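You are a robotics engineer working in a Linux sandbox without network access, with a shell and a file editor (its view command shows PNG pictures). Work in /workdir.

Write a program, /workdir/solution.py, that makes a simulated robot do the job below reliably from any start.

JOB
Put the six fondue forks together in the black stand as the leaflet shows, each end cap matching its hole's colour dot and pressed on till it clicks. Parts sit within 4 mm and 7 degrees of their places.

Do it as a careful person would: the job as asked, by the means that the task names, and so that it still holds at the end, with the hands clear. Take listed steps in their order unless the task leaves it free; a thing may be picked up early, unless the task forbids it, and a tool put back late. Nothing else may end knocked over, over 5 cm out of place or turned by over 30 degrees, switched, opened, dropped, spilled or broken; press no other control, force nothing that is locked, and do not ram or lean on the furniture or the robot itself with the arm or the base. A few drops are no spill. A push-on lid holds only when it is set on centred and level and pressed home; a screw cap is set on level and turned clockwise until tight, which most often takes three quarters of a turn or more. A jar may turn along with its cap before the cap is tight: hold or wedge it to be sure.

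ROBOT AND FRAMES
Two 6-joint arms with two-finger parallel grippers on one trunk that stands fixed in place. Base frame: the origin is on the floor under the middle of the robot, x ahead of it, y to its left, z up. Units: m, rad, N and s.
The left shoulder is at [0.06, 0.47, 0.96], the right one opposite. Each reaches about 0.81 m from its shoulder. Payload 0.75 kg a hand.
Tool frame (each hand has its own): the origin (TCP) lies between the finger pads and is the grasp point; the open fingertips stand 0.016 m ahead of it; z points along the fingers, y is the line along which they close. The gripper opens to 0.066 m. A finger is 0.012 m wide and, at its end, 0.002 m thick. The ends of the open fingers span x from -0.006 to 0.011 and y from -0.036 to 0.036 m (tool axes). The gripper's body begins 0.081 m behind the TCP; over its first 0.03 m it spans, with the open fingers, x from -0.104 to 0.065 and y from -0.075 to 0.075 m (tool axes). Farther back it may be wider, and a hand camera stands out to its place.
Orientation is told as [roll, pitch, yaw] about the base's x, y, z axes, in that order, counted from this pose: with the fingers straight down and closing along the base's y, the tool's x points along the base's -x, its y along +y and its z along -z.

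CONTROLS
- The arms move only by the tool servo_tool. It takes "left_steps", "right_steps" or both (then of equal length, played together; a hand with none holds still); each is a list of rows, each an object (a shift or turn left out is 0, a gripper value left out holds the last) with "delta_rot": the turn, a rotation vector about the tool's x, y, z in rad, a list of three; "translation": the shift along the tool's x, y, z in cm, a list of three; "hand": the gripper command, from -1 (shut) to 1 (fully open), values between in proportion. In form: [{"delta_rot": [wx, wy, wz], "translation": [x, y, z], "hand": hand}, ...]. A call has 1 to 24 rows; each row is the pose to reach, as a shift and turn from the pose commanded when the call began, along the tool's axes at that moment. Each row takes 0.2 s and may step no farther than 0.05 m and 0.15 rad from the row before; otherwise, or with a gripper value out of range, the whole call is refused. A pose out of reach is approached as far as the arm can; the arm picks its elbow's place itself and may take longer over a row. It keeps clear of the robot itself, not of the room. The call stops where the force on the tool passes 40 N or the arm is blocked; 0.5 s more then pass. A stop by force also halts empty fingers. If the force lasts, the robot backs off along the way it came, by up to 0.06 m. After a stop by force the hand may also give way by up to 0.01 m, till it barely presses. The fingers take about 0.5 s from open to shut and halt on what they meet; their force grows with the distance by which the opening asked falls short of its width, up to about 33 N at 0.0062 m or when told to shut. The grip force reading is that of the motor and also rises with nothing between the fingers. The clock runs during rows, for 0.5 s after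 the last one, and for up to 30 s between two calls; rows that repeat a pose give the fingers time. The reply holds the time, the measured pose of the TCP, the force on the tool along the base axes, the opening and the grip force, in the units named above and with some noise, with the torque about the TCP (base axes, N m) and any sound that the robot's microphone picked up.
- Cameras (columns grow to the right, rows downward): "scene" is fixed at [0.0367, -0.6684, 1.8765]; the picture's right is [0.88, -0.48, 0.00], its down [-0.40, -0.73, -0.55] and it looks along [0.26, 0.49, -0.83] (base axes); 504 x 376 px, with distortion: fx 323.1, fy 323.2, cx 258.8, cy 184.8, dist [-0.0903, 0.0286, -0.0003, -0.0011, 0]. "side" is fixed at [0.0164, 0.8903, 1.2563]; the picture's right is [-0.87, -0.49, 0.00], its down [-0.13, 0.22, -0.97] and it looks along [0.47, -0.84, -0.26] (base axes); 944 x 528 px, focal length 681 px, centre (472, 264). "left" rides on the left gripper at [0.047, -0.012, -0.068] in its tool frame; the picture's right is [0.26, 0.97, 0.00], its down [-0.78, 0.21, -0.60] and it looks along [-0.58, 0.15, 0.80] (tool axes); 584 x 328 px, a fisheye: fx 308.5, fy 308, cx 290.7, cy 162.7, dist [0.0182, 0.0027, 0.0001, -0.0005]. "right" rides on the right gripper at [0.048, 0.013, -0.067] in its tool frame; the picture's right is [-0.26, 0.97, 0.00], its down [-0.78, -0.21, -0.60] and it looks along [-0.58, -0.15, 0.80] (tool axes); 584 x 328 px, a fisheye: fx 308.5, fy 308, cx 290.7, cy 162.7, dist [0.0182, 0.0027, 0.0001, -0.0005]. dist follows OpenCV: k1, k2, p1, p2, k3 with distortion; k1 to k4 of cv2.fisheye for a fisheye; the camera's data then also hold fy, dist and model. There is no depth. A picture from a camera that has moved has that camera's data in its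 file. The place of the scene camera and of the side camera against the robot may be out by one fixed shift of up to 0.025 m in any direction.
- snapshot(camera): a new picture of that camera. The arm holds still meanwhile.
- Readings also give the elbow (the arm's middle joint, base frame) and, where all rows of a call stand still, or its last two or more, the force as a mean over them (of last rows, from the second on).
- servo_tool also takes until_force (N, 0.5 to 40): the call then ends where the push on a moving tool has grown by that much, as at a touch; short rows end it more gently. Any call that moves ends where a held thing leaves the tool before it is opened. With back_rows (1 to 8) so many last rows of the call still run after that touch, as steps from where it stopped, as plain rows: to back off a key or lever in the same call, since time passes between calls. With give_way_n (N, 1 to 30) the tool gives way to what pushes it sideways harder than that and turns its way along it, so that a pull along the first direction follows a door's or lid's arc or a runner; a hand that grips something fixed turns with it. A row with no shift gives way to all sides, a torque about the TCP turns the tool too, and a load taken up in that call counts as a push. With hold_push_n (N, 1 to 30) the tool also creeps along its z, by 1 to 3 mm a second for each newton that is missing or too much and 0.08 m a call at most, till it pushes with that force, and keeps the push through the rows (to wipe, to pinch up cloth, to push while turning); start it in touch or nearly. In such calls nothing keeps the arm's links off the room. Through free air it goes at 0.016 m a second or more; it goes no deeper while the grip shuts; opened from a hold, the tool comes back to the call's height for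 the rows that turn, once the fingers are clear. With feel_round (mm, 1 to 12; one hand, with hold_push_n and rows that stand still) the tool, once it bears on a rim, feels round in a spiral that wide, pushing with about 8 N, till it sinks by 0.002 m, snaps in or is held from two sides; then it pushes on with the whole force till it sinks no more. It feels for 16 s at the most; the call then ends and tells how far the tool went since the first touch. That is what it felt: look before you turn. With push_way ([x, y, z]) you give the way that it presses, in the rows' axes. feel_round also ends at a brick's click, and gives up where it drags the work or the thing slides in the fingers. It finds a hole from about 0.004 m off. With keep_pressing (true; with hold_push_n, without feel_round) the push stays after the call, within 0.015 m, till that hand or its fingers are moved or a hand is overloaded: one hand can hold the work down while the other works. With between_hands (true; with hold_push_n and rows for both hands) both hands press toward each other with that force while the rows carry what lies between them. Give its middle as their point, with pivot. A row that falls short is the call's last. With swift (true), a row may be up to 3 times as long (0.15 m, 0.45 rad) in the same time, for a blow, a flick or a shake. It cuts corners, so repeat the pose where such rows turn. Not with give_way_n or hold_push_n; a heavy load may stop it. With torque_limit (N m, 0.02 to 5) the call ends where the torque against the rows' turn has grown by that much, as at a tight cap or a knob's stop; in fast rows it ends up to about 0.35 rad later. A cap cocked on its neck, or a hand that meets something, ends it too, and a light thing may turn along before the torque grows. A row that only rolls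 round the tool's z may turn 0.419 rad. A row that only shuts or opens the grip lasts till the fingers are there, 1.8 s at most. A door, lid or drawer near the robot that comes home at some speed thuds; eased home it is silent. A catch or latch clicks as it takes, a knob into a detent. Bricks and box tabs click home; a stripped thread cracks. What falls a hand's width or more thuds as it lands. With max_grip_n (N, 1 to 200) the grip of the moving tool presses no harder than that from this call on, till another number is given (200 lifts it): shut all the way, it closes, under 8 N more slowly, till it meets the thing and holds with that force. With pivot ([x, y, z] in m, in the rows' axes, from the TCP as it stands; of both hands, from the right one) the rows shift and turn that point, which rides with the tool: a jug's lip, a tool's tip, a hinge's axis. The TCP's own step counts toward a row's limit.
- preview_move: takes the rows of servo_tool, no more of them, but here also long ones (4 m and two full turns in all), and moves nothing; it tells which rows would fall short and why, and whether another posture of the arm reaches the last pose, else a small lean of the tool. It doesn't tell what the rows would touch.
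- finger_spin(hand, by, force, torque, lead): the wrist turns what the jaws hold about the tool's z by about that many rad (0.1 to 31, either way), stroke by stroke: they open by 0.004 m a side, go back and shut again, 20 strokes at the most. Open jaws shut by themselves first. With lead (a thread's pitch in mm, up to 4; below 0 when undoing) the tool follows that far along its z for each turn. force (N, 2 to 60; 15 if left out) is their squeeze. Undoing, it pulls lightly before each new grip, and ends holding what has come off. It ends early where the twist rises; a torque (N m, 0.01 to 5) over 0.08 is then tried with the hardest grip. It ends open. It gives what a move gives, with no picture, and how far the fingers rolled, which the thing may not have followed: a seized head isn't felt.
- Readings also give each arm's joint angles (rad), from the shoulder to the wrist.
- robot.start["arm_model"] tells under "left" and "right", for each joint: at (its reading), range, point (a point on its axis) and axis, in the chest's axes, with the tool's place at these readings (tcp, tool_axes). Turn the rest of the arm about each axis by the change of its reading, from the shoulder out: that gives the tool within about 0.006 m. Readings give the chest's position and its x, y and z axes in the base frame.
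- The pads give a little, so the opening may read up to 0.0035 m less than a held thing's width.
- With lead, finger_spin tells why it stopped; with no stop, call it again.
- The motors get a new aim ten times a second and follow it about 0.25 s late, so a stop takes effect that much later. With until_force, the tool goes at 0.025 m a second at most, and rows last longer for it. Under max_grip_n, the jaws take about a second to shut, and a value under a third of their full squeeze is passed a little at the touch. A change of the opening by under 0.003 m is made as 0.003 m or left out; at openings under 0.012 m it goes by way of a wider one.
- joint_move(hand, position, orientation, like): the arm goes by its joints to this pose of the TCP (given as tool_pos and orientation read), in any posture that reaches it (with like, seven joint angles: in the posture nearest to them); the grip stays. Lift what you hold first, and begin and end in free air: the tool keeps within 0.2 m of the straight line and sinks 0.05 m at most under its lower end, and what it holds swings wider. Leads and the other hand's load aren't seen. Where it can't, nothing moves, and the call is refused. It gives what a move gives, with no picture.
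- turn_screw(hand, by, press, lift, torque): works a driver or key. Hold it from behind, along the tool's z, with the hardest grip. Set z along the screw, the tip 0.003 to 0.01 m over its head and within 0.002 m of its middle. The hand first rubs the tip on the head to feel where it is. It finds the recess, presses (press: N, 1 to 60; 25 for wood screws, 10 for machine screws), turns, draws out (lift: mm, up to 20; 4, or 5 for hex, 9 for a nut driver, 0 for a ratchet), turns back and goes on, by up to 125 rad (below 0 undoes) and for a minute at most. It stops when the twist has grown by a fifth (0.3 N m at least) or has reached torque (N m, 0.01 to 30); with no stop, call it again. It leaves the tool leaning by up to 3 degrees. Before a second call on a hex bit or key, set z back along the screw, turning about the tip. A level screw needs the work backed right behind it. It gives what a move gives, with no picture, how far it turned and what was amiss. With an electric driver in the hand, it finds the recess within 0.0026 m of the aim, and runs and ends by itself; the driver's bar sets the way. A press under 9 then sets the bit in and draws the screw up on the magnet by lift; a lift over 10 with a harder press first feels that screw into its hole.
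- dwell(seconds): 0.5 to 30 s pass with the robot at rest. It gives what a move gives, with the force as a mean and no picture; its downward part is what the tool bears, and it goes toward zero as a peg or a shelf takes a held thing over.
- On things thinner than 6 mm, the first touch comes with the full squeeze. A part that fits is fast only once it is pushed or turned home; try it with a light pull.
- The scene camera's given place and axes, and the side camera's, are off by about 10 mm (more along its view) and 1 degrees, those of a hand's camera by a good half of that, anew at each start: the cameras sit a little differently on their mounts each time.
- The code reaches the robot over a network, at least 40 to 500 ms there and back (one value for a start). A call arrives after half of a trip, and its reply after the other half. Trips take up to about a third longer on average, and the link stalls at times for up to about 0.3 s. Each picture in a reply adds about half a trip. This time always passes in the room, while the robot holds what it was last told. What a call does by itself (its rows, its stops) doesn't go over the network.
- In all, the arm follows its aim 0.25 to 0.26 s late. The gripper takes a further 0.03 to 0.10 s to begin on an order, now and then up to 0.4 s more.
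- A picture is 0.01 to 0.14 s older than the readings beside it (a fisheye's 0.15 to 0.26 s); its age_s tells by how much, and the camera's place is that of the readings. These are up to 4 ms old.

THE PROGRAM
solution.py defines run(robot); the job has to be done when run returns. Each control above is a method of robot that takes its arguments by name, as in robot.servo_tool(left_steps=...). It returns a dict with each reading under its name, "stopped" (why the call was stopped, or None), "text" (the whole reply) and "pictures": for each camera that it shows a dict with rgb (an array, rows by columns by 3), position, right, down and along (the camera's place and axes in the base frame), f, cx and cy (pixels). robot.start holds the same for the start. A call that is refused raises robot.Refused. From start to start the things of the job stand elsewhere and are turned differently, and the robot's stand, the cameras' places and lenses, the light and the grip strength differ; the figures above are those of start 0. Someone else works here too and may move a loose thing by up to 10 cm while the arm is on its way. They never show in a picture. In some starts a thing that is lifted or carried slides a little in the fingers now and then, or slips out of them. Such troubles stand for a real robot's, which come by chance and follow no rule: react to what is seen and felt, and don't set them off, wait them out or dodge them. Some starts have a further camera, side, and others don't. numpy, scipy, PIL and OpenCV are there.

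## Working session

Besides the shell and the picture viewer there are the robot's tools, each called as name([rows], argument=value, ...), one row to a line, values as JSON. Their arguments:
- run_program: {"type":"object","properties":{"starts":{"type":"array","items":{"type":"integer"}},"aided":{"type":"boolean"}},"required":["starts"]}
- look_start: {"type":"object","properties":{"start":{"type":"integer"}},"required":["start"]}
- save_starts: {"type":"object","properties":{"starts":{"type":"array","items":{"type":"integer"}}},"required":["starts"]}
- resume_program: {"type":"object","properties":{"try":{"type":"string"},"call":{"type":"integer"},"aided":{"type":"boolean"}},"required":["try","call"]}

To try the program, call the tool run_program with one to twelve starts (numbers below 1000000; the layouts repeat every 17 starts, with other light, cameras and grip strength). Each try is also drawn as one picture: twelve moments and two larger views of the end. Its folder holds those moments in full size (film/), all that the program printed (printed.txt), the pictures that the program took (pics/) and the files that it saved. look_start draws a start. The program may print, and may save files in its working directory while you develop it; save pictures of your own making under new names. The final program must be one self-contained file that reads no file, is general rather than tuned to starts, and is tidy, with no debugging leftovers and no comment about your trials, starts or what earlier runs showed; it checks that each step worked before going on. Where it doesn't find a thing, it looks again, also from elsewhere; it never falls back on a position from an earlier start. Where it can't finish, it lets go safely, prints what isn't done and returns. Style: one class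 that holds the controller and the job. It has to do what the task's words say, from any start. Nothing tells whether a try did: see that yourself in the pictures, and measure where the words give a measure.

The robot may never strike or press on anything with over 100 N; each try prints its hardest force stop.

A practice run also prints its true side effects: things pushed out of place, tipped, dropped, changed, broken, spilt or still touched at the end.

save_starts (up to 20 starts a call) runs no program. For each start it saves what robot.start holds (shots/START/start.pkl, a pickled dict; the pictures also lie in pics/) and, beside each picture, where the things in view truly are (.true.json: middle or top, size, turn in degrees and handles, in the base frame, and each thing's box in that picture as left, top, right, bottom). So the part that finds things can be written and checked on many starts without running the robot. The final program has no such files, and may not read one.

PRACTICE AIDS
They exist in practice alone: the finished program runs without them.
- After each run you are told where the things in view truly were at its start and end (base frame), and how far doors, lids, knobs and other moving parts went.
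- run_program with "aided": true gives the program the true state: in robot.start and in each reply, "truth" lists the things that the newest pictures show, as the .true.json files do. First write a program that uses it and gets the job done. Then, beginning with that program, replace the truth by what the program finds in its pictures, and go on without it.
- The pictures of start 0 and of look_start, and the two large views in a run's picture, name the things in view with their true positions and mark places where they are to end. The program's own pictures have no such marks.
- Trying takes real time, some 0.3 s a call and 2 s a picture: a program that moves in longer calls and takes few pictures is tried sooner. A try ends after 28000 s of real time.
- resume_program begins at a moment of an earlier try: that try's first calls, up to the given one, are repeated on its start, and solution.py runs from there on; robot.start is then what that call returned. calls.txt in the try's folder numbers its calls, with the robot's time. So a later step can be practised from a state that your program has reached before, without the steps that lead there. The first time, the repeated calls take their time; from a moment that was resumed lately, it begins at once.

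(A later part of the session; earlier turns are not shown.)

View /workdir/v/a.png

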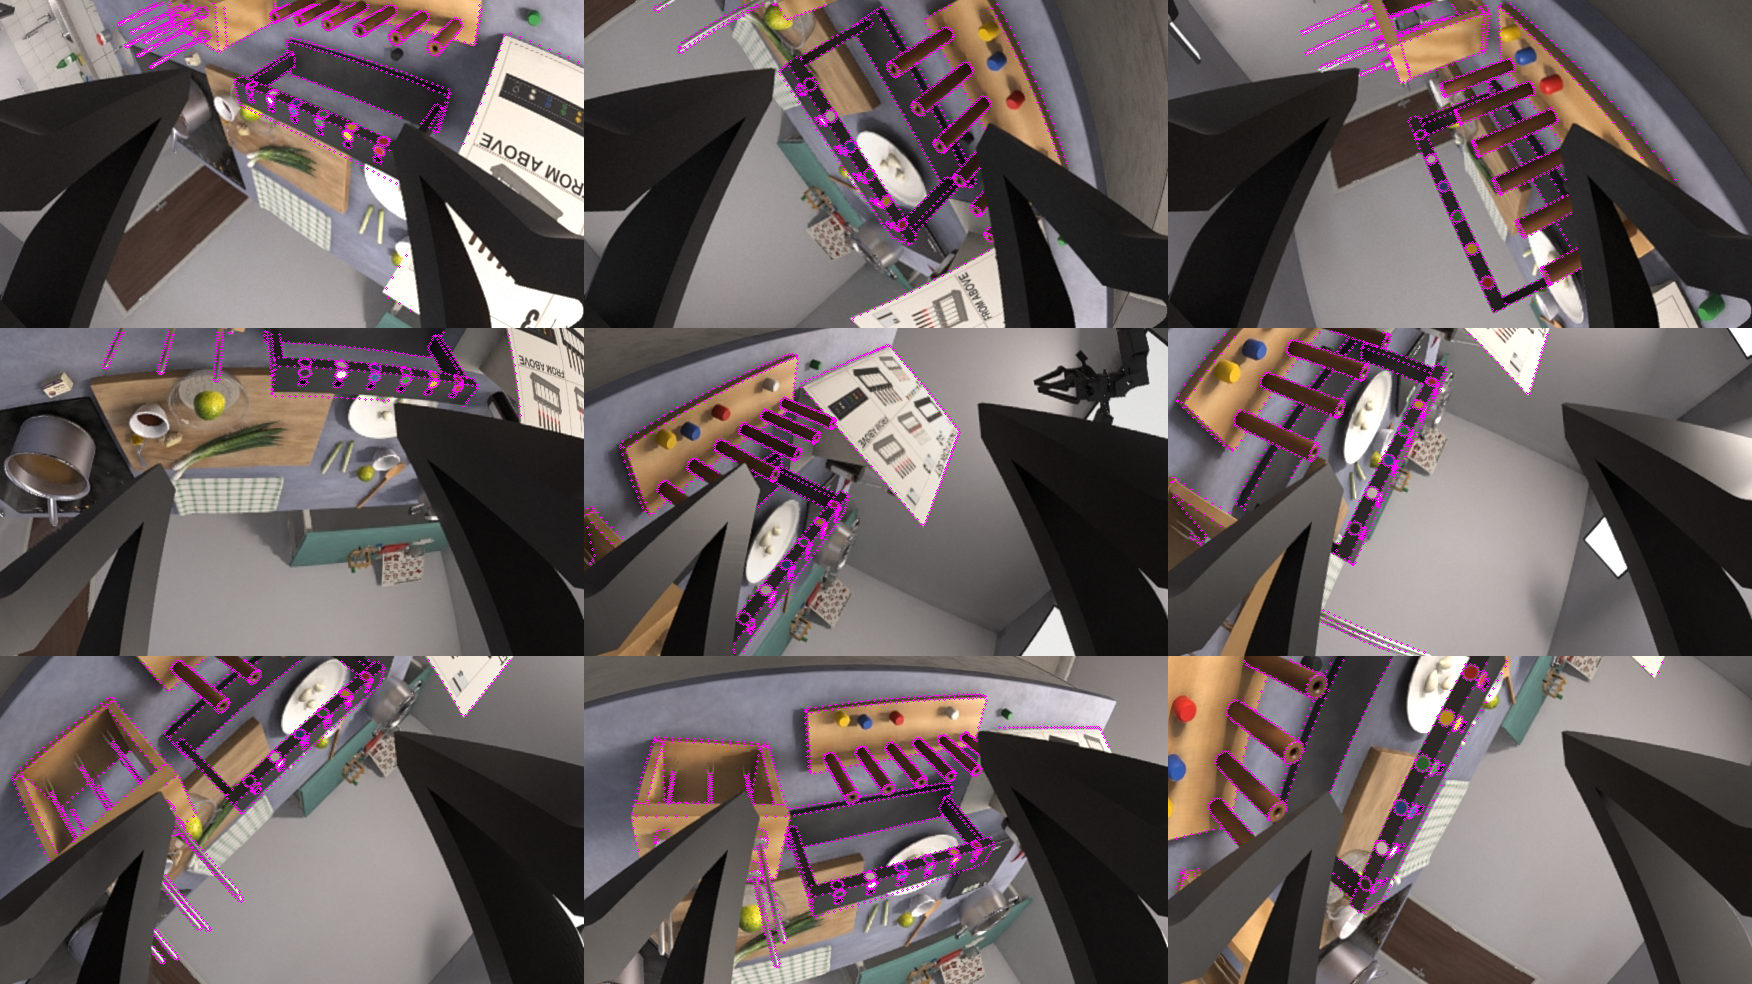

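```bash
cd /workdir; ls src; wc -l job.py; cat solution.py
```

```text
a_geometry.py
b_shapes.py
c_vision.py
d_motion.py
e_looking.py
f_survey.py
g_work.py
1207 job.py
import sys; sys.path.insert(0,'/workdir')
import os; os.environ['OMP_NUM_THREADS']='1'; os.environ['OPENBLAS_NUM_THREADS']='1'
from devjob import *
import traceback
def run(robot):
    job=Dev(robot)
    try:
        job.survey()
        for kind in ('stem','stem','stem'):
            move=job.plan(kind); job.take(move); job.put(move)
    except Exception: print(traceback.format_exc()[-600:])
    print(job.stamp())
```

run_program(starts=[0,4], aided=true)

```text
start 0: the program ran to its end; ended at 472 s after 227 calls; force stops 0; side effects: none; picture: runs/011_start0/film.png
truly, at the start (base frame, m): fork stand middle [0.505, -0.01, 0.97], turned -90.0 degrees; fork stem middle [0.406, -0.243, 1.023], turned -66.0 degrees; fork handle middle [0.386, 0.118, 0.953], turned -87.0 degrees; fork stem middle [0.445, -0.226, 1.023], turned -66.0 degrees; fork handle middle [0.388, 0.076, 0.953], turned -87.0 degrees; fork stem middle [0.423, -0.279, 1.023], turned -66.0 degrees; fork handle middle [0.39, 0.034, 0.953], turned -87.0 degrees; fork stem middle [0.461, -0.262, 1.023], turned -66.0 degrees; fork handle middle [0.392, -0.008, 0.953], turned -87.0 degrees; fork stem middle [0.439, -0.316, 1.023], turned -66.0 degrees; fork handle middle [0.394, -0.05, 0.953], turned -87.0 degrees; fork stem middle [0.477, -0.299, 1.023], turned -66.0 degrees; fork handle middle [0.396, -0.092, 0.953], turned -87.0 degrees; end cap middle [0.346, -0.011, 0.92], turned -87.0 degrees; end cap middle [0.351, -0.095, 0.92], turned -87.0 degrees; end cap middle [0.319, 0.186, 0.908], turned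 -13.0 degrees
truly, at the end (base frame, m): fork stand middle [0.505, -0.01, 0.97], turned -90.0 degrees; fork stem middle [0.505, 0.095, 1.033], turned 3.0 degrees; fork handle middle [0.386, 0.118, 0.953], turned -87.0 degrees; fork stem middle [0.443, -0.226, 1.023], turned -65.0 degrees; fork handle middle [0.388, 0.076, 0.953], turned -87.0 degrees; fork stem middle [0.505, 0.053, 1.033], turned -38.0 degrees; fork handle middle [0.39, 0.034, 0.953], turned -87.0 degrees; fork stem middle [0.46, -0.263, 1.023], turned -65.0 degrees; fork handle middle [0.392, -0.008, 0.953], turned -87.0 degrees; fork stem middle [0.505, 0.011, 1.033], turned -10.0 degrees; fork handle middle [0.394, -0.05, 0.953], turned -87.0 degrees; fork stem middle [0.477, -0.299, 1.023], turned -65.0 degrees; fork handle middle [0.396, -0.092, 0.953], turned -87.0 degrees; end cap middle [0.346, -0.011, 0.92], turned -87.0 degrees; end cap middle [0.351, -0.095, 0.92], turned -87.0 degrees; end cap middle [0.319, 0.186, 0.908], turned -13.0 degrees
[12 c227 607s/668s]

start 4: the program ran to its end; ended at 464 s after 214 calls; force stops 0; side effects: none; picture: runs/011_start4/film.png
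truly, at the start (base frame, m): fork stand middle [0.503, 0.176, 0.97], turned -89.0 degrees; fork stem middle [0.415, -0.03, 1.023], turned -88.0 degrees; fork handle middle [0.381, 0.284, 0.953], turned -90.0 degrees; fork stem middle [0.457, -0.028, 1.023], turned -88.0 degrees; fork handle middle [0.381, 0.242, 0.953], turned -90.0 degrees; fork stem middle [0.417, -0.07, 1.023], turned -88.0 degrees; fork handle middle [0.38, 0.2, 0.953], turned -90.0 degrees; fork stem middle [0.459, -0.068, 1.023], turned -88.0 degrees; fork handle middle [0.38, 0.158, 0.953], turned -90.0 degrees; fork stem middle [0.418, -0.11, 1.023], turned -88.0 degrees; fork handle middle [0.38, 0.116, 0.953], turned -90.0 degrees; fork stem middle [0.46, -0.108, 1.023], turned -88.0 degrees; fork handle middle [0.38, 0.074, 0.953], turned -90.0 degrees; end cap middle [0.346, 0.156, 0.92], turned -74.0 degrees; end cap middle [0.333, 0.062, 0.92], turned -52.0 degrees; end cap middle [0.33, 0.381, 0.908], turned 114.0 degrees
truly, at the end (base frame, m): fork stand middle [0.503, 0.176, 0.97], turned -89.0 degrees; fork stem middle [0.504, 0.071, 1.033], turned -77.0 degrees; fork handle middle [0.381, 0.284, 0.953], turned -90.0 degrees; fork stem middle [0.503, 0.156, 1.033], turned -75.0 degrees; fork handle middle [0.381, 0.242, 0.953], turned -90.0 degrees; fork stem middle [0.504, 0.113, 1.033], turned -89.0 degrees; fork handle middle [0.38, 0.2, 0.953], turned -90.0 degrees; fork stem middle [0.459, -0.068, 1.023], turned -87.0 degrees; fork handle middle [0.38, 0.158, 0.953], turned -90.0 degrees; fork stem middle [0.418, -0.11, 1.023], turned -87.0 degrees; fork handle middle [0.38, 0.116, 0.953], turned -90.0 degrees; fork stem middle [0.46, -0.108, 1.023], turned -87.0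 degrees; fork handle middle [0.38, 0.074, 0.953], turned -90.0 degrees; end cap middle [0.346, 0.156, 0.92], turned -74.0 degrees; end cap middle [0.333, 0.062, 0.92], turned -52.0 degrees; end cap middle [0.33, 0.381, 0.908], turned 114.0 degrees
[12 c214 603s/662s]
```

```bash
cd /workdir; cat runs/011_start0/log.txt; grep -E "PLAN|meas|lower to (105|-5)" runs/011_start4/log.txt | cut -c1-150
```

```text
[0 c78 214s/260s] survey [0.66, 0.65, 0.66, 0.61, 0.7, 0.66, 0.55, 0.63, 0.54, 0.67, 0.51, 0.69, 0.77, 0.73, 0.73, 0.73, 0.73, 0.71] [('leaflet', 0.75)]
left [ 0.12  0.26 -0.24 -0.32  1.6  -0.96] [0.83]
right [ 0.22 -0.13 -0.07 -0.46  1.6  -2.57] [0.77]
[0 c78 214s/262s] PLAN stem right stem 146 [ 400. -244. 1030.] -> 0 ease 0.94 tilt -0 h 50
    settle [-0.6 -0.9  0.2] -> [-0.6 -0.9  0.2] ang 0.26 n 0
[1 c83 234s/282s]  spot q 0.75 moved [ 1.95 -2.22  0.  ] cam [-0.08 -0.02  0.01] true-est [-3.4  2.5 -0.3] tilt 0
    settle [ 0.9 -0.2 -0.5] -> [ 0.  -0.1  0.5] ang 0.21 n 1
    grip 1.5 mm 33 N
[2 c98 284s/334s]  meas q [0.6  0.53 0.72] off [ -1.6  -3.5 132.9] -> [  2.9  -2.5 134.3] tilt 0.4 seat 0.0 eyes [(207, -31, 19), (274, 0, 18), (168, 28, 60)] true-est [-2.   0.4 -1.3] tilt 1
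    settle [-2.5 -2.9 13.3] -> [0.5 0.9 2.1] ang 0.33 n 7
[3 c109 304s/354s]  meas q [0.59 0.34] off [ -1.1   0.2 123. ] -> [ -2.    1.1 123.2] tilt 0.7 seat 0.0 eyes [(274, 0, 18), (156, 24, 60)] true-est [-2.2  0.  -2.2] tilt 1
    settle [1.1 2.  2.2] -> [-0.3  0.3 -0.2] ang 0.07 n 7
[4 c120 326s/376s]  meas q [0.6  0.34] off [ -0.4  -0.7 120.5] -> [  0.1  -0.4 121.1] tilt 0.2 seat 0.0 eyes [(275, 0, 18), (155, 24, 60)] true-est [-2.9  0.2 -3.1] tilt 0
    lower to 105: [  1.    2.4 106.2] F [4.8, 8.8, -0.1] w 1.1
    lower to 25: [ 2.4  2.9 27.8] F [1.0, 1.0, 1.9] w 1.1
    lower to -5: [0.7 4.4 2.6] F [0.7, 1.0, 3.2] w 1.1
[4 c126 349s/402s] PLAN stem right stem 148 [ 417. -280. 1030.] -> 1 ease 1.01 tilt -0 h 50
    settle [2.9 0.5 2.9] -> [0.9 0.  1.9] ang 0.55 n 1
[5 c132 364s/417s]  spot q 0.84 moved [ 1.45 -1.33  0.  ] cam [-0.05  0.01  0.  ] true-est [-3.3  1.1 -0.3] tilt 0
    settle [-0.9 -0.6 -2.5] -> [ 0.3 -0.5 -0.5] ang 0.31 n 4
    grip 1.1 mm 33 N
[6 c149 414s/468s]  meas q [0.71 0.56 0.75] off [  2.9   2.  135.2] -> [  6.4   4.8 137.7] tilt 1.6 seat 0.0 eyes [(212, -40, 19), (271, -11, 19), (169, 18, 62)] true-est [-2.7  0.4 -0.7] tilt 2
    settle [ 4.8 -6.4 16.7] -> [1.  0.2 0.4] ang 0.41 n 7
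[7 c160 435s/490s]  meas q [0.59 0.28] off [ -0.3   1.  121.4] -> [  0.3   0.8 122. ] tilt 0.2 seat 0.0 eyes [(271, -11, 19), (155, 12, 60)] true-est [-2.7  0.7 -1. ] tilt 1
    settle [ 0.8 -0.3  1. ] -> [ 0.2 -0.7 -2.3] ang 0.35 n 7
[8 c171 451s/506s]  meas q [0.62 0.31] off [  0.6   0.4 119.2] -> [  0.4   1.1 119.4] tilt 0.4 seat 0.0 eyes [(271, -11, 19), (153, 12, 59)] true-est [-2.4  0.1 -1.4] tilt 0
    settle [ 1.1 -0.4 -1.6] -> [-0.7  0.8  0.1] ang 0.82 n 7
[9 c182 468s/524s]  meas q [0.58 0.33] off [ -0.2  -0.2 121.1] -> [ -0.4   0.  121.3] tilt 0.0 seat 0.0 eyes [(271, -11, 19), (155, 12, 60)] true-est [-3.   0.7 -2.3] tilt 1
    lower to 105: [  2.1   0.6 105.2] F [4.5, 6.9, 0.7] w 1.1
    lower to 25: [ 0.5  1.  24.8] F [1.1, 0.2, 1.5] w 1.1
    lower to -5: [0.6 5.2 2. ] F [1.2, 0.3, 5.2] w 1.1
[9 c188 493s/551s] PLAN stem right stem 150 [ 433. -317. 1030.] -> 2 ease 1.01 tilt -0 h 88
    settle [-2.4  0.  -0.5] -> [-0.3 -0.5 -0. ] ang 0.40 n 1
[10 c194 506s/564s]  spot q 0.83 moved [-0.22 -0.13  0.  ] cam [ 0.06 -0.08 -0.  ] true-est [-1.   0.4 -0.3] tilt 0
    settle [-0.9 -0.   1.8] -> [0.  0.2 1.6] ang 0.33 n 2
    grip 3.0 mm 33 N
[11 c210 560s/620s]  meas q [0.61 0.6  0.58] off [  3.1   1.9 133. ] -> [  6.7   4.4 132.7] tilt 1.4 seat 0.0 eyes [(232, -51, 21), (348, -9, 19), (201, 11, 67)] true-est [-0.6 -0.3 -0.7] tilt 0
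    settle [ 4.4 -6.7 11.7] -> [-0.1 -0.2 -0.5] ang 0.30 n 7
[12 c221 579s/640s]  meas q [0.6  0.67] off [  0.2  -0.1 120.4] -> [  0.5   0.1 120.6] tilt 0.4 seat 0.0 eyes [(348, -9, 19), (191, 8, 65)] true-est [-1.4 -0.2 -1.6] tilt 1
    lower to 105: [  1.    0.8 105.7] F [4.7, 8.8, 2.7] w 3.0
    lower to 25: [ 0.5  1.3 26.7] F [0.0, 0.6, 1.8] w 3.0
    lower to -5: [0.4 3.4 1.1] F [-1.7, -2.6, 3.5] w 3.0
[0 c75 220s/267s] PLAN stem left stem 146 [ 418.  -28. 1030.] -> 5 ease 1.01 tilt 8 h 70
[2 c94 286s/335s]  meas q [0.51 0.7  0.81] off [ -1.2   0.2 131.3] -> [  2.2  -1.1 132.3] tilt 1.1 seat 0.0 eyes [(178, 18, 16), (250, 86, 17), (188, 
[3 c103 301s/350s]  meas q [0.67 0.74] off [ -0.2   0.3 120.7] -> [  0.5   0.2 120.3] tilt 0.0 seat 0.0 eyes [(250, 86, 17), (181, -70, 60)] true-est 
    lower to 105: [  0.1  -0.6 105.1] F [7.8, -3.1, 2.5] w 3.0
    lower to -5: [1.3 1.6 0.6] F [0.9, -0.6, 5.8] w 3.0
[3 c109 325s/376s] PLAN stem left stem 148 [ 419.  -68. 1030.] -> 4 ease 1.01 tilt -0 h 70
[5 c129 403s/456s]  meas q [0.51 0.47 0.65] off [  1.6  -1.3 131.3] -> [  1.2  -3.5 132.8] tilt 0.9 seat 0.0 eyes [(293, 69, 23), (289, 24, 21), (180,
[6 c140 422s/476s]  meas q [0.47 0.32] off [ -0.2  -0.7 120.3] -> [ -0.5  -1.1 120.1] tilt 0.3 seat 0.0 eyes [(289, 24, 21), (165, -10, 62)] true-est 
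[7 c151 440s/495s]  meas q [0.48 0.32] off [  0.8  -0.7 119.8] -> [  0.4  -1.3 119.9] tilt 0.5 seat 0.0 eyes [(289, 24, 21), (165, -9, 62)] true-est [
[8 c158 454s/509s]  meas q [0.46 0.33] off [  0.2  -0.5 121.2] -> [ -0.   -1.3 121.5] tilt 0.4 seat 0.0 eyes [(289, 24, 21), (166, -9, 62)] true-est [
    lower to 105: [ -1.7   0.9 105.7] F [2.1, 0.5, 1.5] w 0.7
    lower to -5: [0.5 1.6 0.6] F [-1.4, 0.4, 5.4] w 0.7
[8 c164 478s/534s] PLAN stem left stem 147 [ 459.  -26. 1030.] -> 3 ease 1.01 tilt -0 h 70
[10 c186 542s/599s]  meas q [0.59 0.49 0.65] off [ -0.2  -0.4 131.2] -> [  1.8  -4.9 132.5] tilt 0.9 seat 0.0 eyes [(275, 71, 25), (324, 23, 20), (179
[11 c197 560s/618s]  meas q [0.44 0.69] off [ -1.6  -1.4 118.7] -> [ -1.9  -3.  119.1] tilt 0.9 seat 0.0 eyes [(324, 23, 20), (164, -3, 61)] true-est 
[12 c208 579s/638s]  meas q [0.4  0.56] off [  0.8  -0.9 118.3] -> [  0.4  -0.2 118.7] tilt 0.3 seat 0.0 eyes [(324, 23, 20), (162, -1, 62)] true-est 
    lower to 105: [ -0.2   0.  106.9] F [0.5, -1.6, 1.3] w 1.2
    lower to -5: [2.1 1.9 1.3] F [-1.0, -1.7, 4.5] w 1.4
```

View /workdir/runs/011_start0/002_meas.jpg

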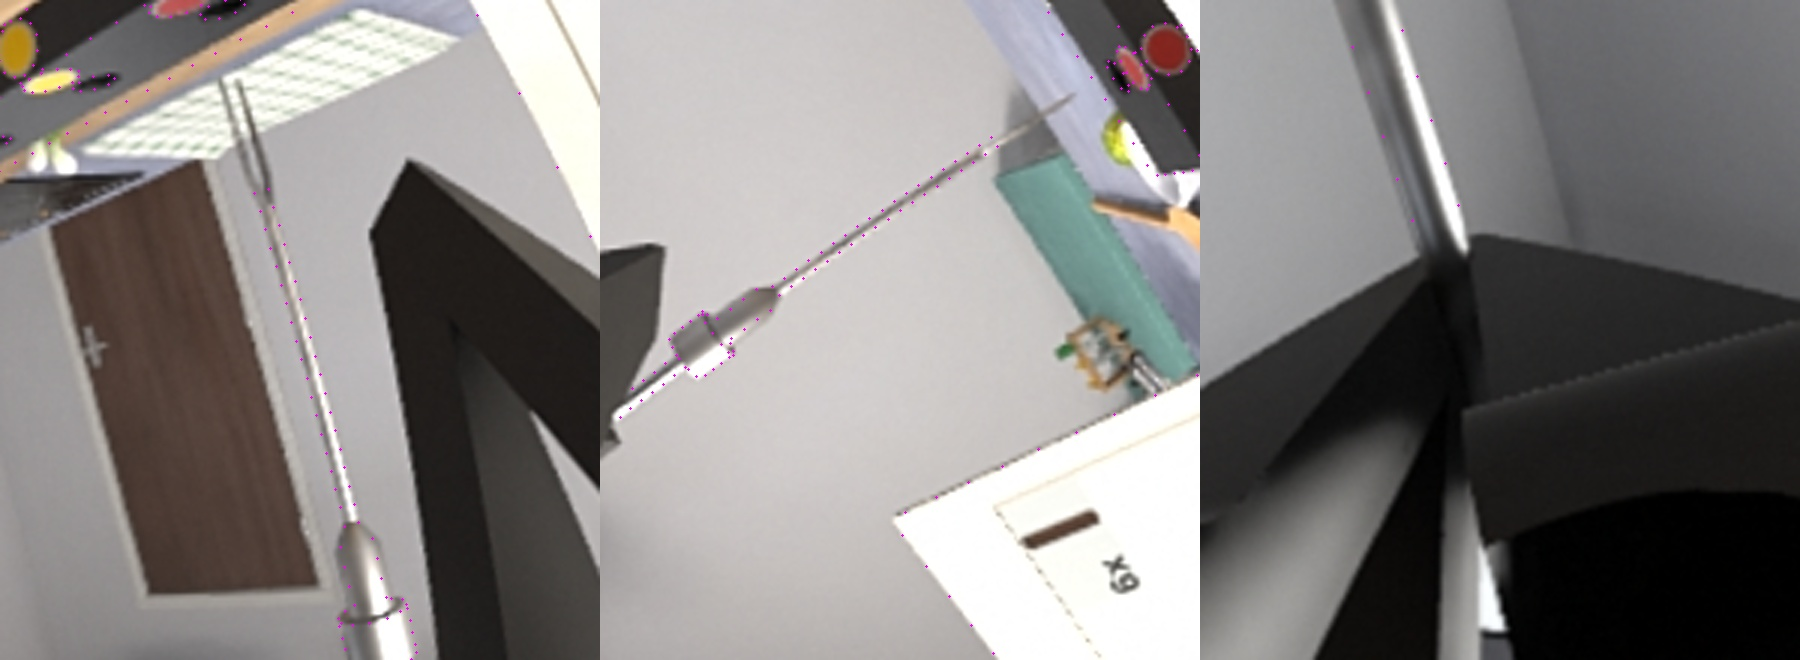

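```bash
cd /workdir && wc -l src/*.py && cat src/a_geometry.py src/b_shapes.py
```

```text
  131 src/a_geometry.py
  157 src/b_shapes.py
  250 src/c_vision.py
  233 src/d_motion.py
  154 src/e_looking.py
   94 src/f_survey.py
  188 src/g_work.py
 1207 total
"""Puts six fondue forks together in their stand: stems, then handles, then end caps.

Things are found by fitting their outlines to the edges in the hand cameras' pictures.
The arms are calibrated on the stand. While one hand holds a part over its place, the
other hand's camera measures what is left of the offset.
"""
from itertools import product
from types import SimpleNamespace as Record

import cv2
import numpy as np
from numpy.linalg import inv, norm
from scipy.optimize import least_squares, linear_sum_assignment
from scipy.spatial import ConvexHull
from scipy.spatial.transform import Rotation

MM = 0.001
DEG = np.pi / 180
X, Y, Z = np.eye(3)
ZERO = np.zeros(3)


# ---------------------------------------------------------------- poses

def frame(at=ZERO, turn=ZERO):
    """Poses (4 x 4) from positions and rotation vectors."""
    at, turn = np.broadcast_arrays(np.asarray(at, float), np.asarray(turn, float))
    pose = np.tile(np.eye(4), at.shape[:-1] + (1, 1))
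    matrices = Rotation.from_rotvec(turn.reshape(-1, 3).copy()).as_matrix()
    pose[..., :3, :3] = matrices.reshape(at.shape + (3,))
    pose[..., :3, 3] = at
    return pose


def turned(axis, angle):
    return frame(turn=np.multiply.outer(angle, axis))


def twist(pose):
    """Position and rotation vector of one pose."""
    return np.r_[pose[:3, 3], Rotation.from_matrix(pose[:3, :3]).as_rotvec()]


def place(pose):
    return pose[..., :3, 3]


def carry(pose, points):
    """Points given in a pose's axes, told in the axes in which the pose is given."""
    if np.ndim(points) == 1:
        return pose[..., :3, :3] @ points + place(pose)
    return points @ np.swapaxes(pose[..., :3, :3], -1, -2) + place(pose)[..., None, :]


def unit(vectors):
    return vectors / (norm(vectors, axis=-1, keepdims=True) + 1e-12)


def swing(start, end):
    """The shortest rotation vector from one direction to another."""
    axis = np.cross(start, end)
    return unit(axis + 1e-9 * X) * np.arctan2(norm(axis), start @ end)


def about(point, turn=ZERO, shift=ZERO):
    """The motion that turns about a point and then shifts."""
    return frame(point + shift, turn) @ frame(-point)


# ---------------------------------------------------------------- arms

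HANDS = ("left", "right")
OTHER = {"left": "right", "right": "left"}
SHOULDER = {"left": (0.06, 0.47, 0.96), "right": (0.06, -0.47, 0.96)}
READING_SIGN = {"left": np.array([-1, 1, 1, -1, 1, -1]), "right": np.ones(6)}
READING_SLOT = [0, 1, 3, 4, 5, 6]
UPPER_ARM, ELBOW_CRANK, FOREARM, HAND = 0.30585, 0.1958, 0.3, 0.1997
CHAIN = ((Z, ZERO), (Y, ZERO),
         (Y, UPPER_ARM * (np.sin(ELBOW_CRANK) * X + np.cos(ELBOW_CRANK) * Z)),
         (Z, FOREARM * Z), (Y, ZERO), (Z, HAND * Z))
JOINT_LOW = np.array([-2.9, -1.7, ELBOW_CRANK + 0.36, -2.9, 0.16, -2.9])
JOINT_HIGH = np.array([2.9, 1.17, 2.9, 2.9, 2.1, 2.9])
JOINT_FRICTION = np.array([5.5, 10, 9, 3, 2.5, 6]) * 1e-3
JOINT_SAG = np.array([0, 30, 33, 90, 45, 0]) * 1e-3
SHOULDER_SAG = 20e-3
JOINT_STIFFNESS = np.array([85, 235, 260, 62, 92, 20])
FINGERS_DOWN = turned(Y, np.pi)
FULL_OPENING = 0.066


def links(hand, joints):
    """The pose after each joint; the last one is the tool's."""
    pose, poses = frame(SHOULDER[hand]), []
    for index, (axis, ahead) in enumerate(CHAIN):
        pose = pose @ frame(ahead, joints[..., index, None] * axis)
        poses.append(pose)
    return poses


def tool_pose(hand, joints):
    return links(hand, joints)[-1]


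def joints_for(hand, pose):
    """Joint angles for tool poses; out of reach, the elbow comes out straight."""
    x, y, z = np.moveaxis(carry(pose, -HAND * Z) - SHOULDER[hand], -1, 0)
    cosine = (x * x + y * y + z * z - UPPER_ARM ** 2 - FOREARM ** 2) / (2 * UPPER_ARM * FOREARM)
    bend = np.arccos(np.clip(cosine, -1, 1))
    pitch = np.arctan2(np.hypot(x, y), z) - np.arctan2(FOREARM * np.sin(bend),
                                                       UPPER_ARM + FOREARM * np.cos(bend))
    yaw = np.arctan2(y, x)
    wrist = turned(Y, -pitch - bend) @ turned(Z, -yaw) @ pose
    return np.stack([yaw, pitch - ELBOW_CRANK, bend + ELBOW_CRANK,
                     np.arctan2(wrist[..., 1, 2], wrist[..., 0, 2]),
                     np.arccos(np.clip(wrist[..., 2, 2], -1, 1)),
                     np.arctan2(wrist[..., 2, 1], -wrist[..., 2, 0])], -1)


def levers(hand, joints, point):
    """How a point that rides with the tool moves with each joint (6 x 3)."""
    return np.array([np.cross(pose[:3, :3] @ axis, point - place(pose))
                     for pose, (axis, _) in zip(links(hand, joints), CHAIN)])


def sag(hand, joints):
    """How far each joint must be aimed past its place to bear the arm's weight."""
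    poses = links(hand, joints)
    lift = JOINT_SAG * levers(hand, joints, carry(poses[-1], -HAND / 2 * Z))[:, 2]
    lift[1] += SHOULDER_SAG * levers(hand, joints, place(poses[2]))[1, 2]
    return lift


# ---------------------------------------------------------------- shapes (sizes in mm)
# An outline row holds a point, the line's direction there, the normals of the two faces
# that meet in it and, for the flank of a rod round the z axis, the signed radius.

def line(start, end, face_a=ZERO, face_b=ZERO, radius=0, step=6):
    start, end = np.array(start, float), np.array(end, float)
    count = max(2, round(norm(end - start) / step))
    points = start + np.outer((np.arange(count) + 0.5) / count, end - start)
    rest = np.r_[unit(end - start), face_a, face_b, radius * MM]
    return Record(outline=np.c_[points * MM, np.tile(rest, (count, 1))])


def ring(centre, radius, axis=Z, rim=False, count=12):
    angle = np.arange(count) * 2 * np.pi / count
    radial = np.outer(np.cos(angle), X) + np.outer(np.sin(angle), np.cross(axis, X))
    face = np.tile(axis, (count, 1))
    return Record(outline=np.c_[(np.array(centre) + radius * radial) * MM, np.cross(axis, radial),
                                face, radial if rim else face, np.zeros(count)])


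def hull(points):
    """A convex body that hides what is behind it."""
    points = np.array(points, float) * MM
    return Record(hulls=[np.unique(ConvexHull(points).equations.round(6), axis=0)])


def prism(centre, size, rounding=0):
    """A box, with its upright edges rounded, that the arms keep clear of."""
    return Record(prisms=[np.r_[centre, np.array(size) / 2, rounding] * MM])


def shape(*pieces):
    outlines = [piece.outline for piece in pieces if hasattr(piece, "outline")]
    return Record(outline=np.vstack([np.zeros((0, 13))] + outlines),
                  hulls=sum((getattr(piece, "hulls", []) for piece in pieces), []),
                  prisms=sum((getattr(piece, "prisms", []) for piece in pieces), []))


def corners(centre, size):
    return np.array(list(product((-0.5, 0.5), repeat=3))) * size + centre


def box(centre, size, step=8):
    half, edges = np.array(size) / 2, []
    for (along, a, b), i, j in product(((X, Y, Z), (Y, Z, X), (Z, X, Y)), (-1, 1), (-1, 1)):
        middle = centre + half * (i * a + j * b)
        edges.append(line(middle - half * along, middle + half * along, i * a, j * b, step=step))
    return shape(*edges, hull(corners(centre, size)), prism(centre, size))


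def rod(low, high, radius, step=4):
    octagon = ring(ZERO, radius, count=8).outline[:, :3] / MM
    return shape(*(line(low * Z, high * Z, radius=side * radius, step=step) for side in (-1, 1)),
                 hull(np.r_[octagon + low * Z, octagon + high * Z]),
                 prism((low + high) / 2 * Z, (2 * radius, 2 * radius, high - low), radius))


COUNTER_TOP = 0.9
ROW = (np.arange(6) - 2.5) * 42
STAND_HOLES = np.array([(x, 0, 140) for x in ROW])
STAND_DOTS = STAND_HOLES - 14.7 * Y
STAND_FRONT_DOTS = STAND_HOLES - 22.8 * Y - 8.2 * Z
RACK_HOLES = np.array([(x, y, 130.3) for x in (-40, 0, 40) for y in (-21, 21)])
BOARD_SPOTS = np.array([(x, 22.5, 12) for x in ROW])

STAND = shape(box((0, 0, 7), (279.6, 68.2, 14)), box((0, 0, 132.3), (276, 45.5, 15.4)),
              *(box((x, 0, 69.3), (10.8, 28, 110.6)) for x in (-131.7, 131.7)),
              *(ring(hole, 5.2, count=8) for hole in STAND_HOLES),
              *(ring(dot, 7) for dot in STAND_DOTS),
              *(ring(dot, 7, -Y) for dot in STAND_FRONT_DOTS))
RACK = shape(box((0, 0, 3.5), (131.6, 83.5, 7)), box((0, 0, 122.2), (131.6, 83.5, 16.2)),
             *(box((x, 0, 60.5), (10.5, 83.5, 107)) for x in (-60.55, 60.55)))
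BOARD = box((0, 0, 6), (259.6, 84.2, 12))
LEAFLET_LEAN = -30 * DEG
LEAFLET_CORNERS = [(0, 0, 0), (0, 0, 308), (-424, 0, 308), (-424, 0, 0)]
LEAFLET = shape(*(line(LEAFLET_CORNERS[i - 1], LEAFLET_CORNERS[i], step=12) for i in range(4)),
                hull(corners((-212, 2, 154), (424, 3, 308))), prism((-212, 30, 154), (430, 66, 314)))
STEM = shape(rod(11.3, 103, 2.1), rod(0, 11.3, 7.45, 3), rod(-18, 0, 3.5), rod(-95, -18, 1.5),
             ring(11.3 * Z, 7.45, Z, True), ring(ZERO, 7.45, -Z, True),
             line(103 * Z - X, 103 * Z + X), prism(-106 * Z, (7, 7, 22), 3.5))
HANDLE = shape(rod(0, 82, 7.4), ring(82 * Z, 7.4, Z, True, 16), ring(ZERO, 7.4, -Z, True, 16))
CAP = shape(rod(0, 13, 7.5, 2.5), ring(16 * Z, 6, Z, True, 16), ring(ZERO, 7.5, -Z, True, 16),
            prism(14.5 * Z, (14, 14, 3), 7))


# One finger, in the tool's axes, with y counted outward from the pad.
FINGER = shape(
    line((9, -0.1, 14.7), (-1.5, -0.2, 14.7), step=1.5),
    *(line(start, end, step=3) for start, end in (
        ((9, -0.1, 14.7), (10.15, 1.13, 4.7)), ((10.15, 1.13, 4.7), (17.63, 5.48, -35.3)),
        ((-1.5, -0.2, 14.7), (-5.14, 0.82, 4.8)), ((-5.14, 0.82, 4.8), (-19.94, 4.86, -37.3)),
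        ((8.2, 1.9, 14.7), (17.21, 21.39, -30.3)), ((1.91, 1.82, -3.2), (9.79, 5.81, -43.3)),
        ((1.91, 1.82, -3.2), (-10.62, 5.28, -37.3)))),
    hull([(x, y, 15.2) for x in (-2, 9.5) for y in (-0.3, 2.4)]
         + [(x, y, -43) for x in (-23, 19.7) for y in (5.6, 27.5)]),
    hull([(x, y, z) for x, z in ((-23, -41), (19, -37), (29, -45), (32, -57), (24, -78), (-23, -78))
          for y in (6, 33)]))
GRIPPER = shape(hull(corners((0, 0, -93), (44, 150, 26))), hull(corners((0, 0, -170), (64, 64, 130))),
                hull(corners((-65, 0, -110), (80, 44, 44))))
# Balls (x, y, z, radius) that stand in for the hand when room is checked.
FINGER_BALLS = MM * np.array(
    [(x, 1 + 0.27 * back, 15 - back, 1.2 + 0.16 * back) for back in (1, 6, 12, 20, 30, 42)
     for x in np.linspace(-0.7 - 0.24 * back, 8.2 + 0.06 * back, 3)]
    + [(x, 20, z, 19) for x in (-6, 17) for z in (-50, -68)])
GRIPPER_BALLS = MM * np.array(
    [(0, y, -93, 26) for y in (-54, -20, 20, 54)] + [(47, y, -84, 20) for y in (-10, 10)]
    + [(-80, 0, -108, 32), (-45, 0, -118, 22), (0, 0, -130, 42), (0, 0, -165, 45), (0, 0, -200, 48)])
FOREARM_BALLS = MM * np.array([(0, 0, z, 48) for z in range(0, 300, 50)])

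# The counter with the cooking things at its back, and the room over it while unexplored.
KITCHEN = shape(prism((500, 0, 450), (2000, 3000, 900)), prism((830, 0, 950), (400, 3000, 140)),
                prism((650, -950, 950), (600, 800, 200)))
UNEXPLORED = shape(prism((860, 0, 1050), (1000, 1800, 360)), prism((800, 0, 950), (1050, 1800, 200)))
CAP_LEVEL = shape(prism((760, 0, 900), (1000, 1800, 58)))


# How each kind of part is handled. seat: where it ends, along the stem from the stand's top;
# end: its leading end along its own axis; depth: how far it goes on or in; grips: where
# along its axis it may be held; width: its thickness there; lift: how far it is first raised.
PARTS = {
    "stem": Record(shape=STEM, seat=0, end=-117 * MM, depth=117 * MM, width=4.2 * MM,
                   grips=np.array([50, 70, 88]) * MM, lift=130 * MM, middle=-7 * MM),
    "handle": Record(shape=HANDLE, seat=11.3 * MM, end=0, depth=91.7 * MM, width=15 * MM,
                     grips=np.array([45, 60, 72]) * MM, lift=35 * MM, middle=41 * MM),
    "cap": Record(shape=CAP, seat=93.3 * MM, end=0, depth=9.7 * MM, width=15 * MM,
                  grips=np.array([9, 11.5]) * MM, lift=35 * MM, middle=8 * MM),
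}
PAD = np.array([3.5, 0, 8.5]) * MM
FINGER_PLAY = 15 * MM
STAND_OFF = 45 * MM
HOVER = 15 * MM


def grasps(kind):
    """Tool poses in a part's axes, by place along its axis, tilt and turn about the axis."""
    heights = frame(np.outer(PARTS[kind].grips, Z))[:, None, None]
    tilts = turned(Y, (90 + np.arange(0, 76, 7.5)) * DEG)[:, None]
    poses = heights @ turned(Z, np.arange(0, 360, 6) * DEG) @ tilts @ frame(-PAD)
    return poses.reshape(-1, *poses.shape[2:])


def distance_to(thing, points, within=0.075):
    """Signed distance from points to a thing's prisms; 1 for points well away from it."""
    prisms, local = np.array(thing.shape.prisms), carry(inv(thing.pose), points)
    near = ((local > (prisms[:, :3] - prisms[:, 3:6]).min(0) - within)
            & (local < (prisms[:, :3] + prisms[:, 3:6]).max(0) + within)).all(-1)
    (x, y, z), nearest, result = local[near].T, 1.0, np.ones(near.shape)
    for cx, cy, cz, hx, hy, hz, rounding in prisms if near.any() else ():
        a, b, c = abs(x - cx) - hx + rounding, abs(y - cy) - hy + rounding, abs(z - cz) - hz
        for other, less in ((b, rounding), (c, 0)):
            outside = np.sqrt(np.maximum(a, 0) ** 2 + np.maximum(other, 0) ** 2)
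            a = outside + np.minimum(np.maximum(a, other), 0) - less
        nearest = np.minimum(nearest, a)
    result[near] = nearest
    return result
```

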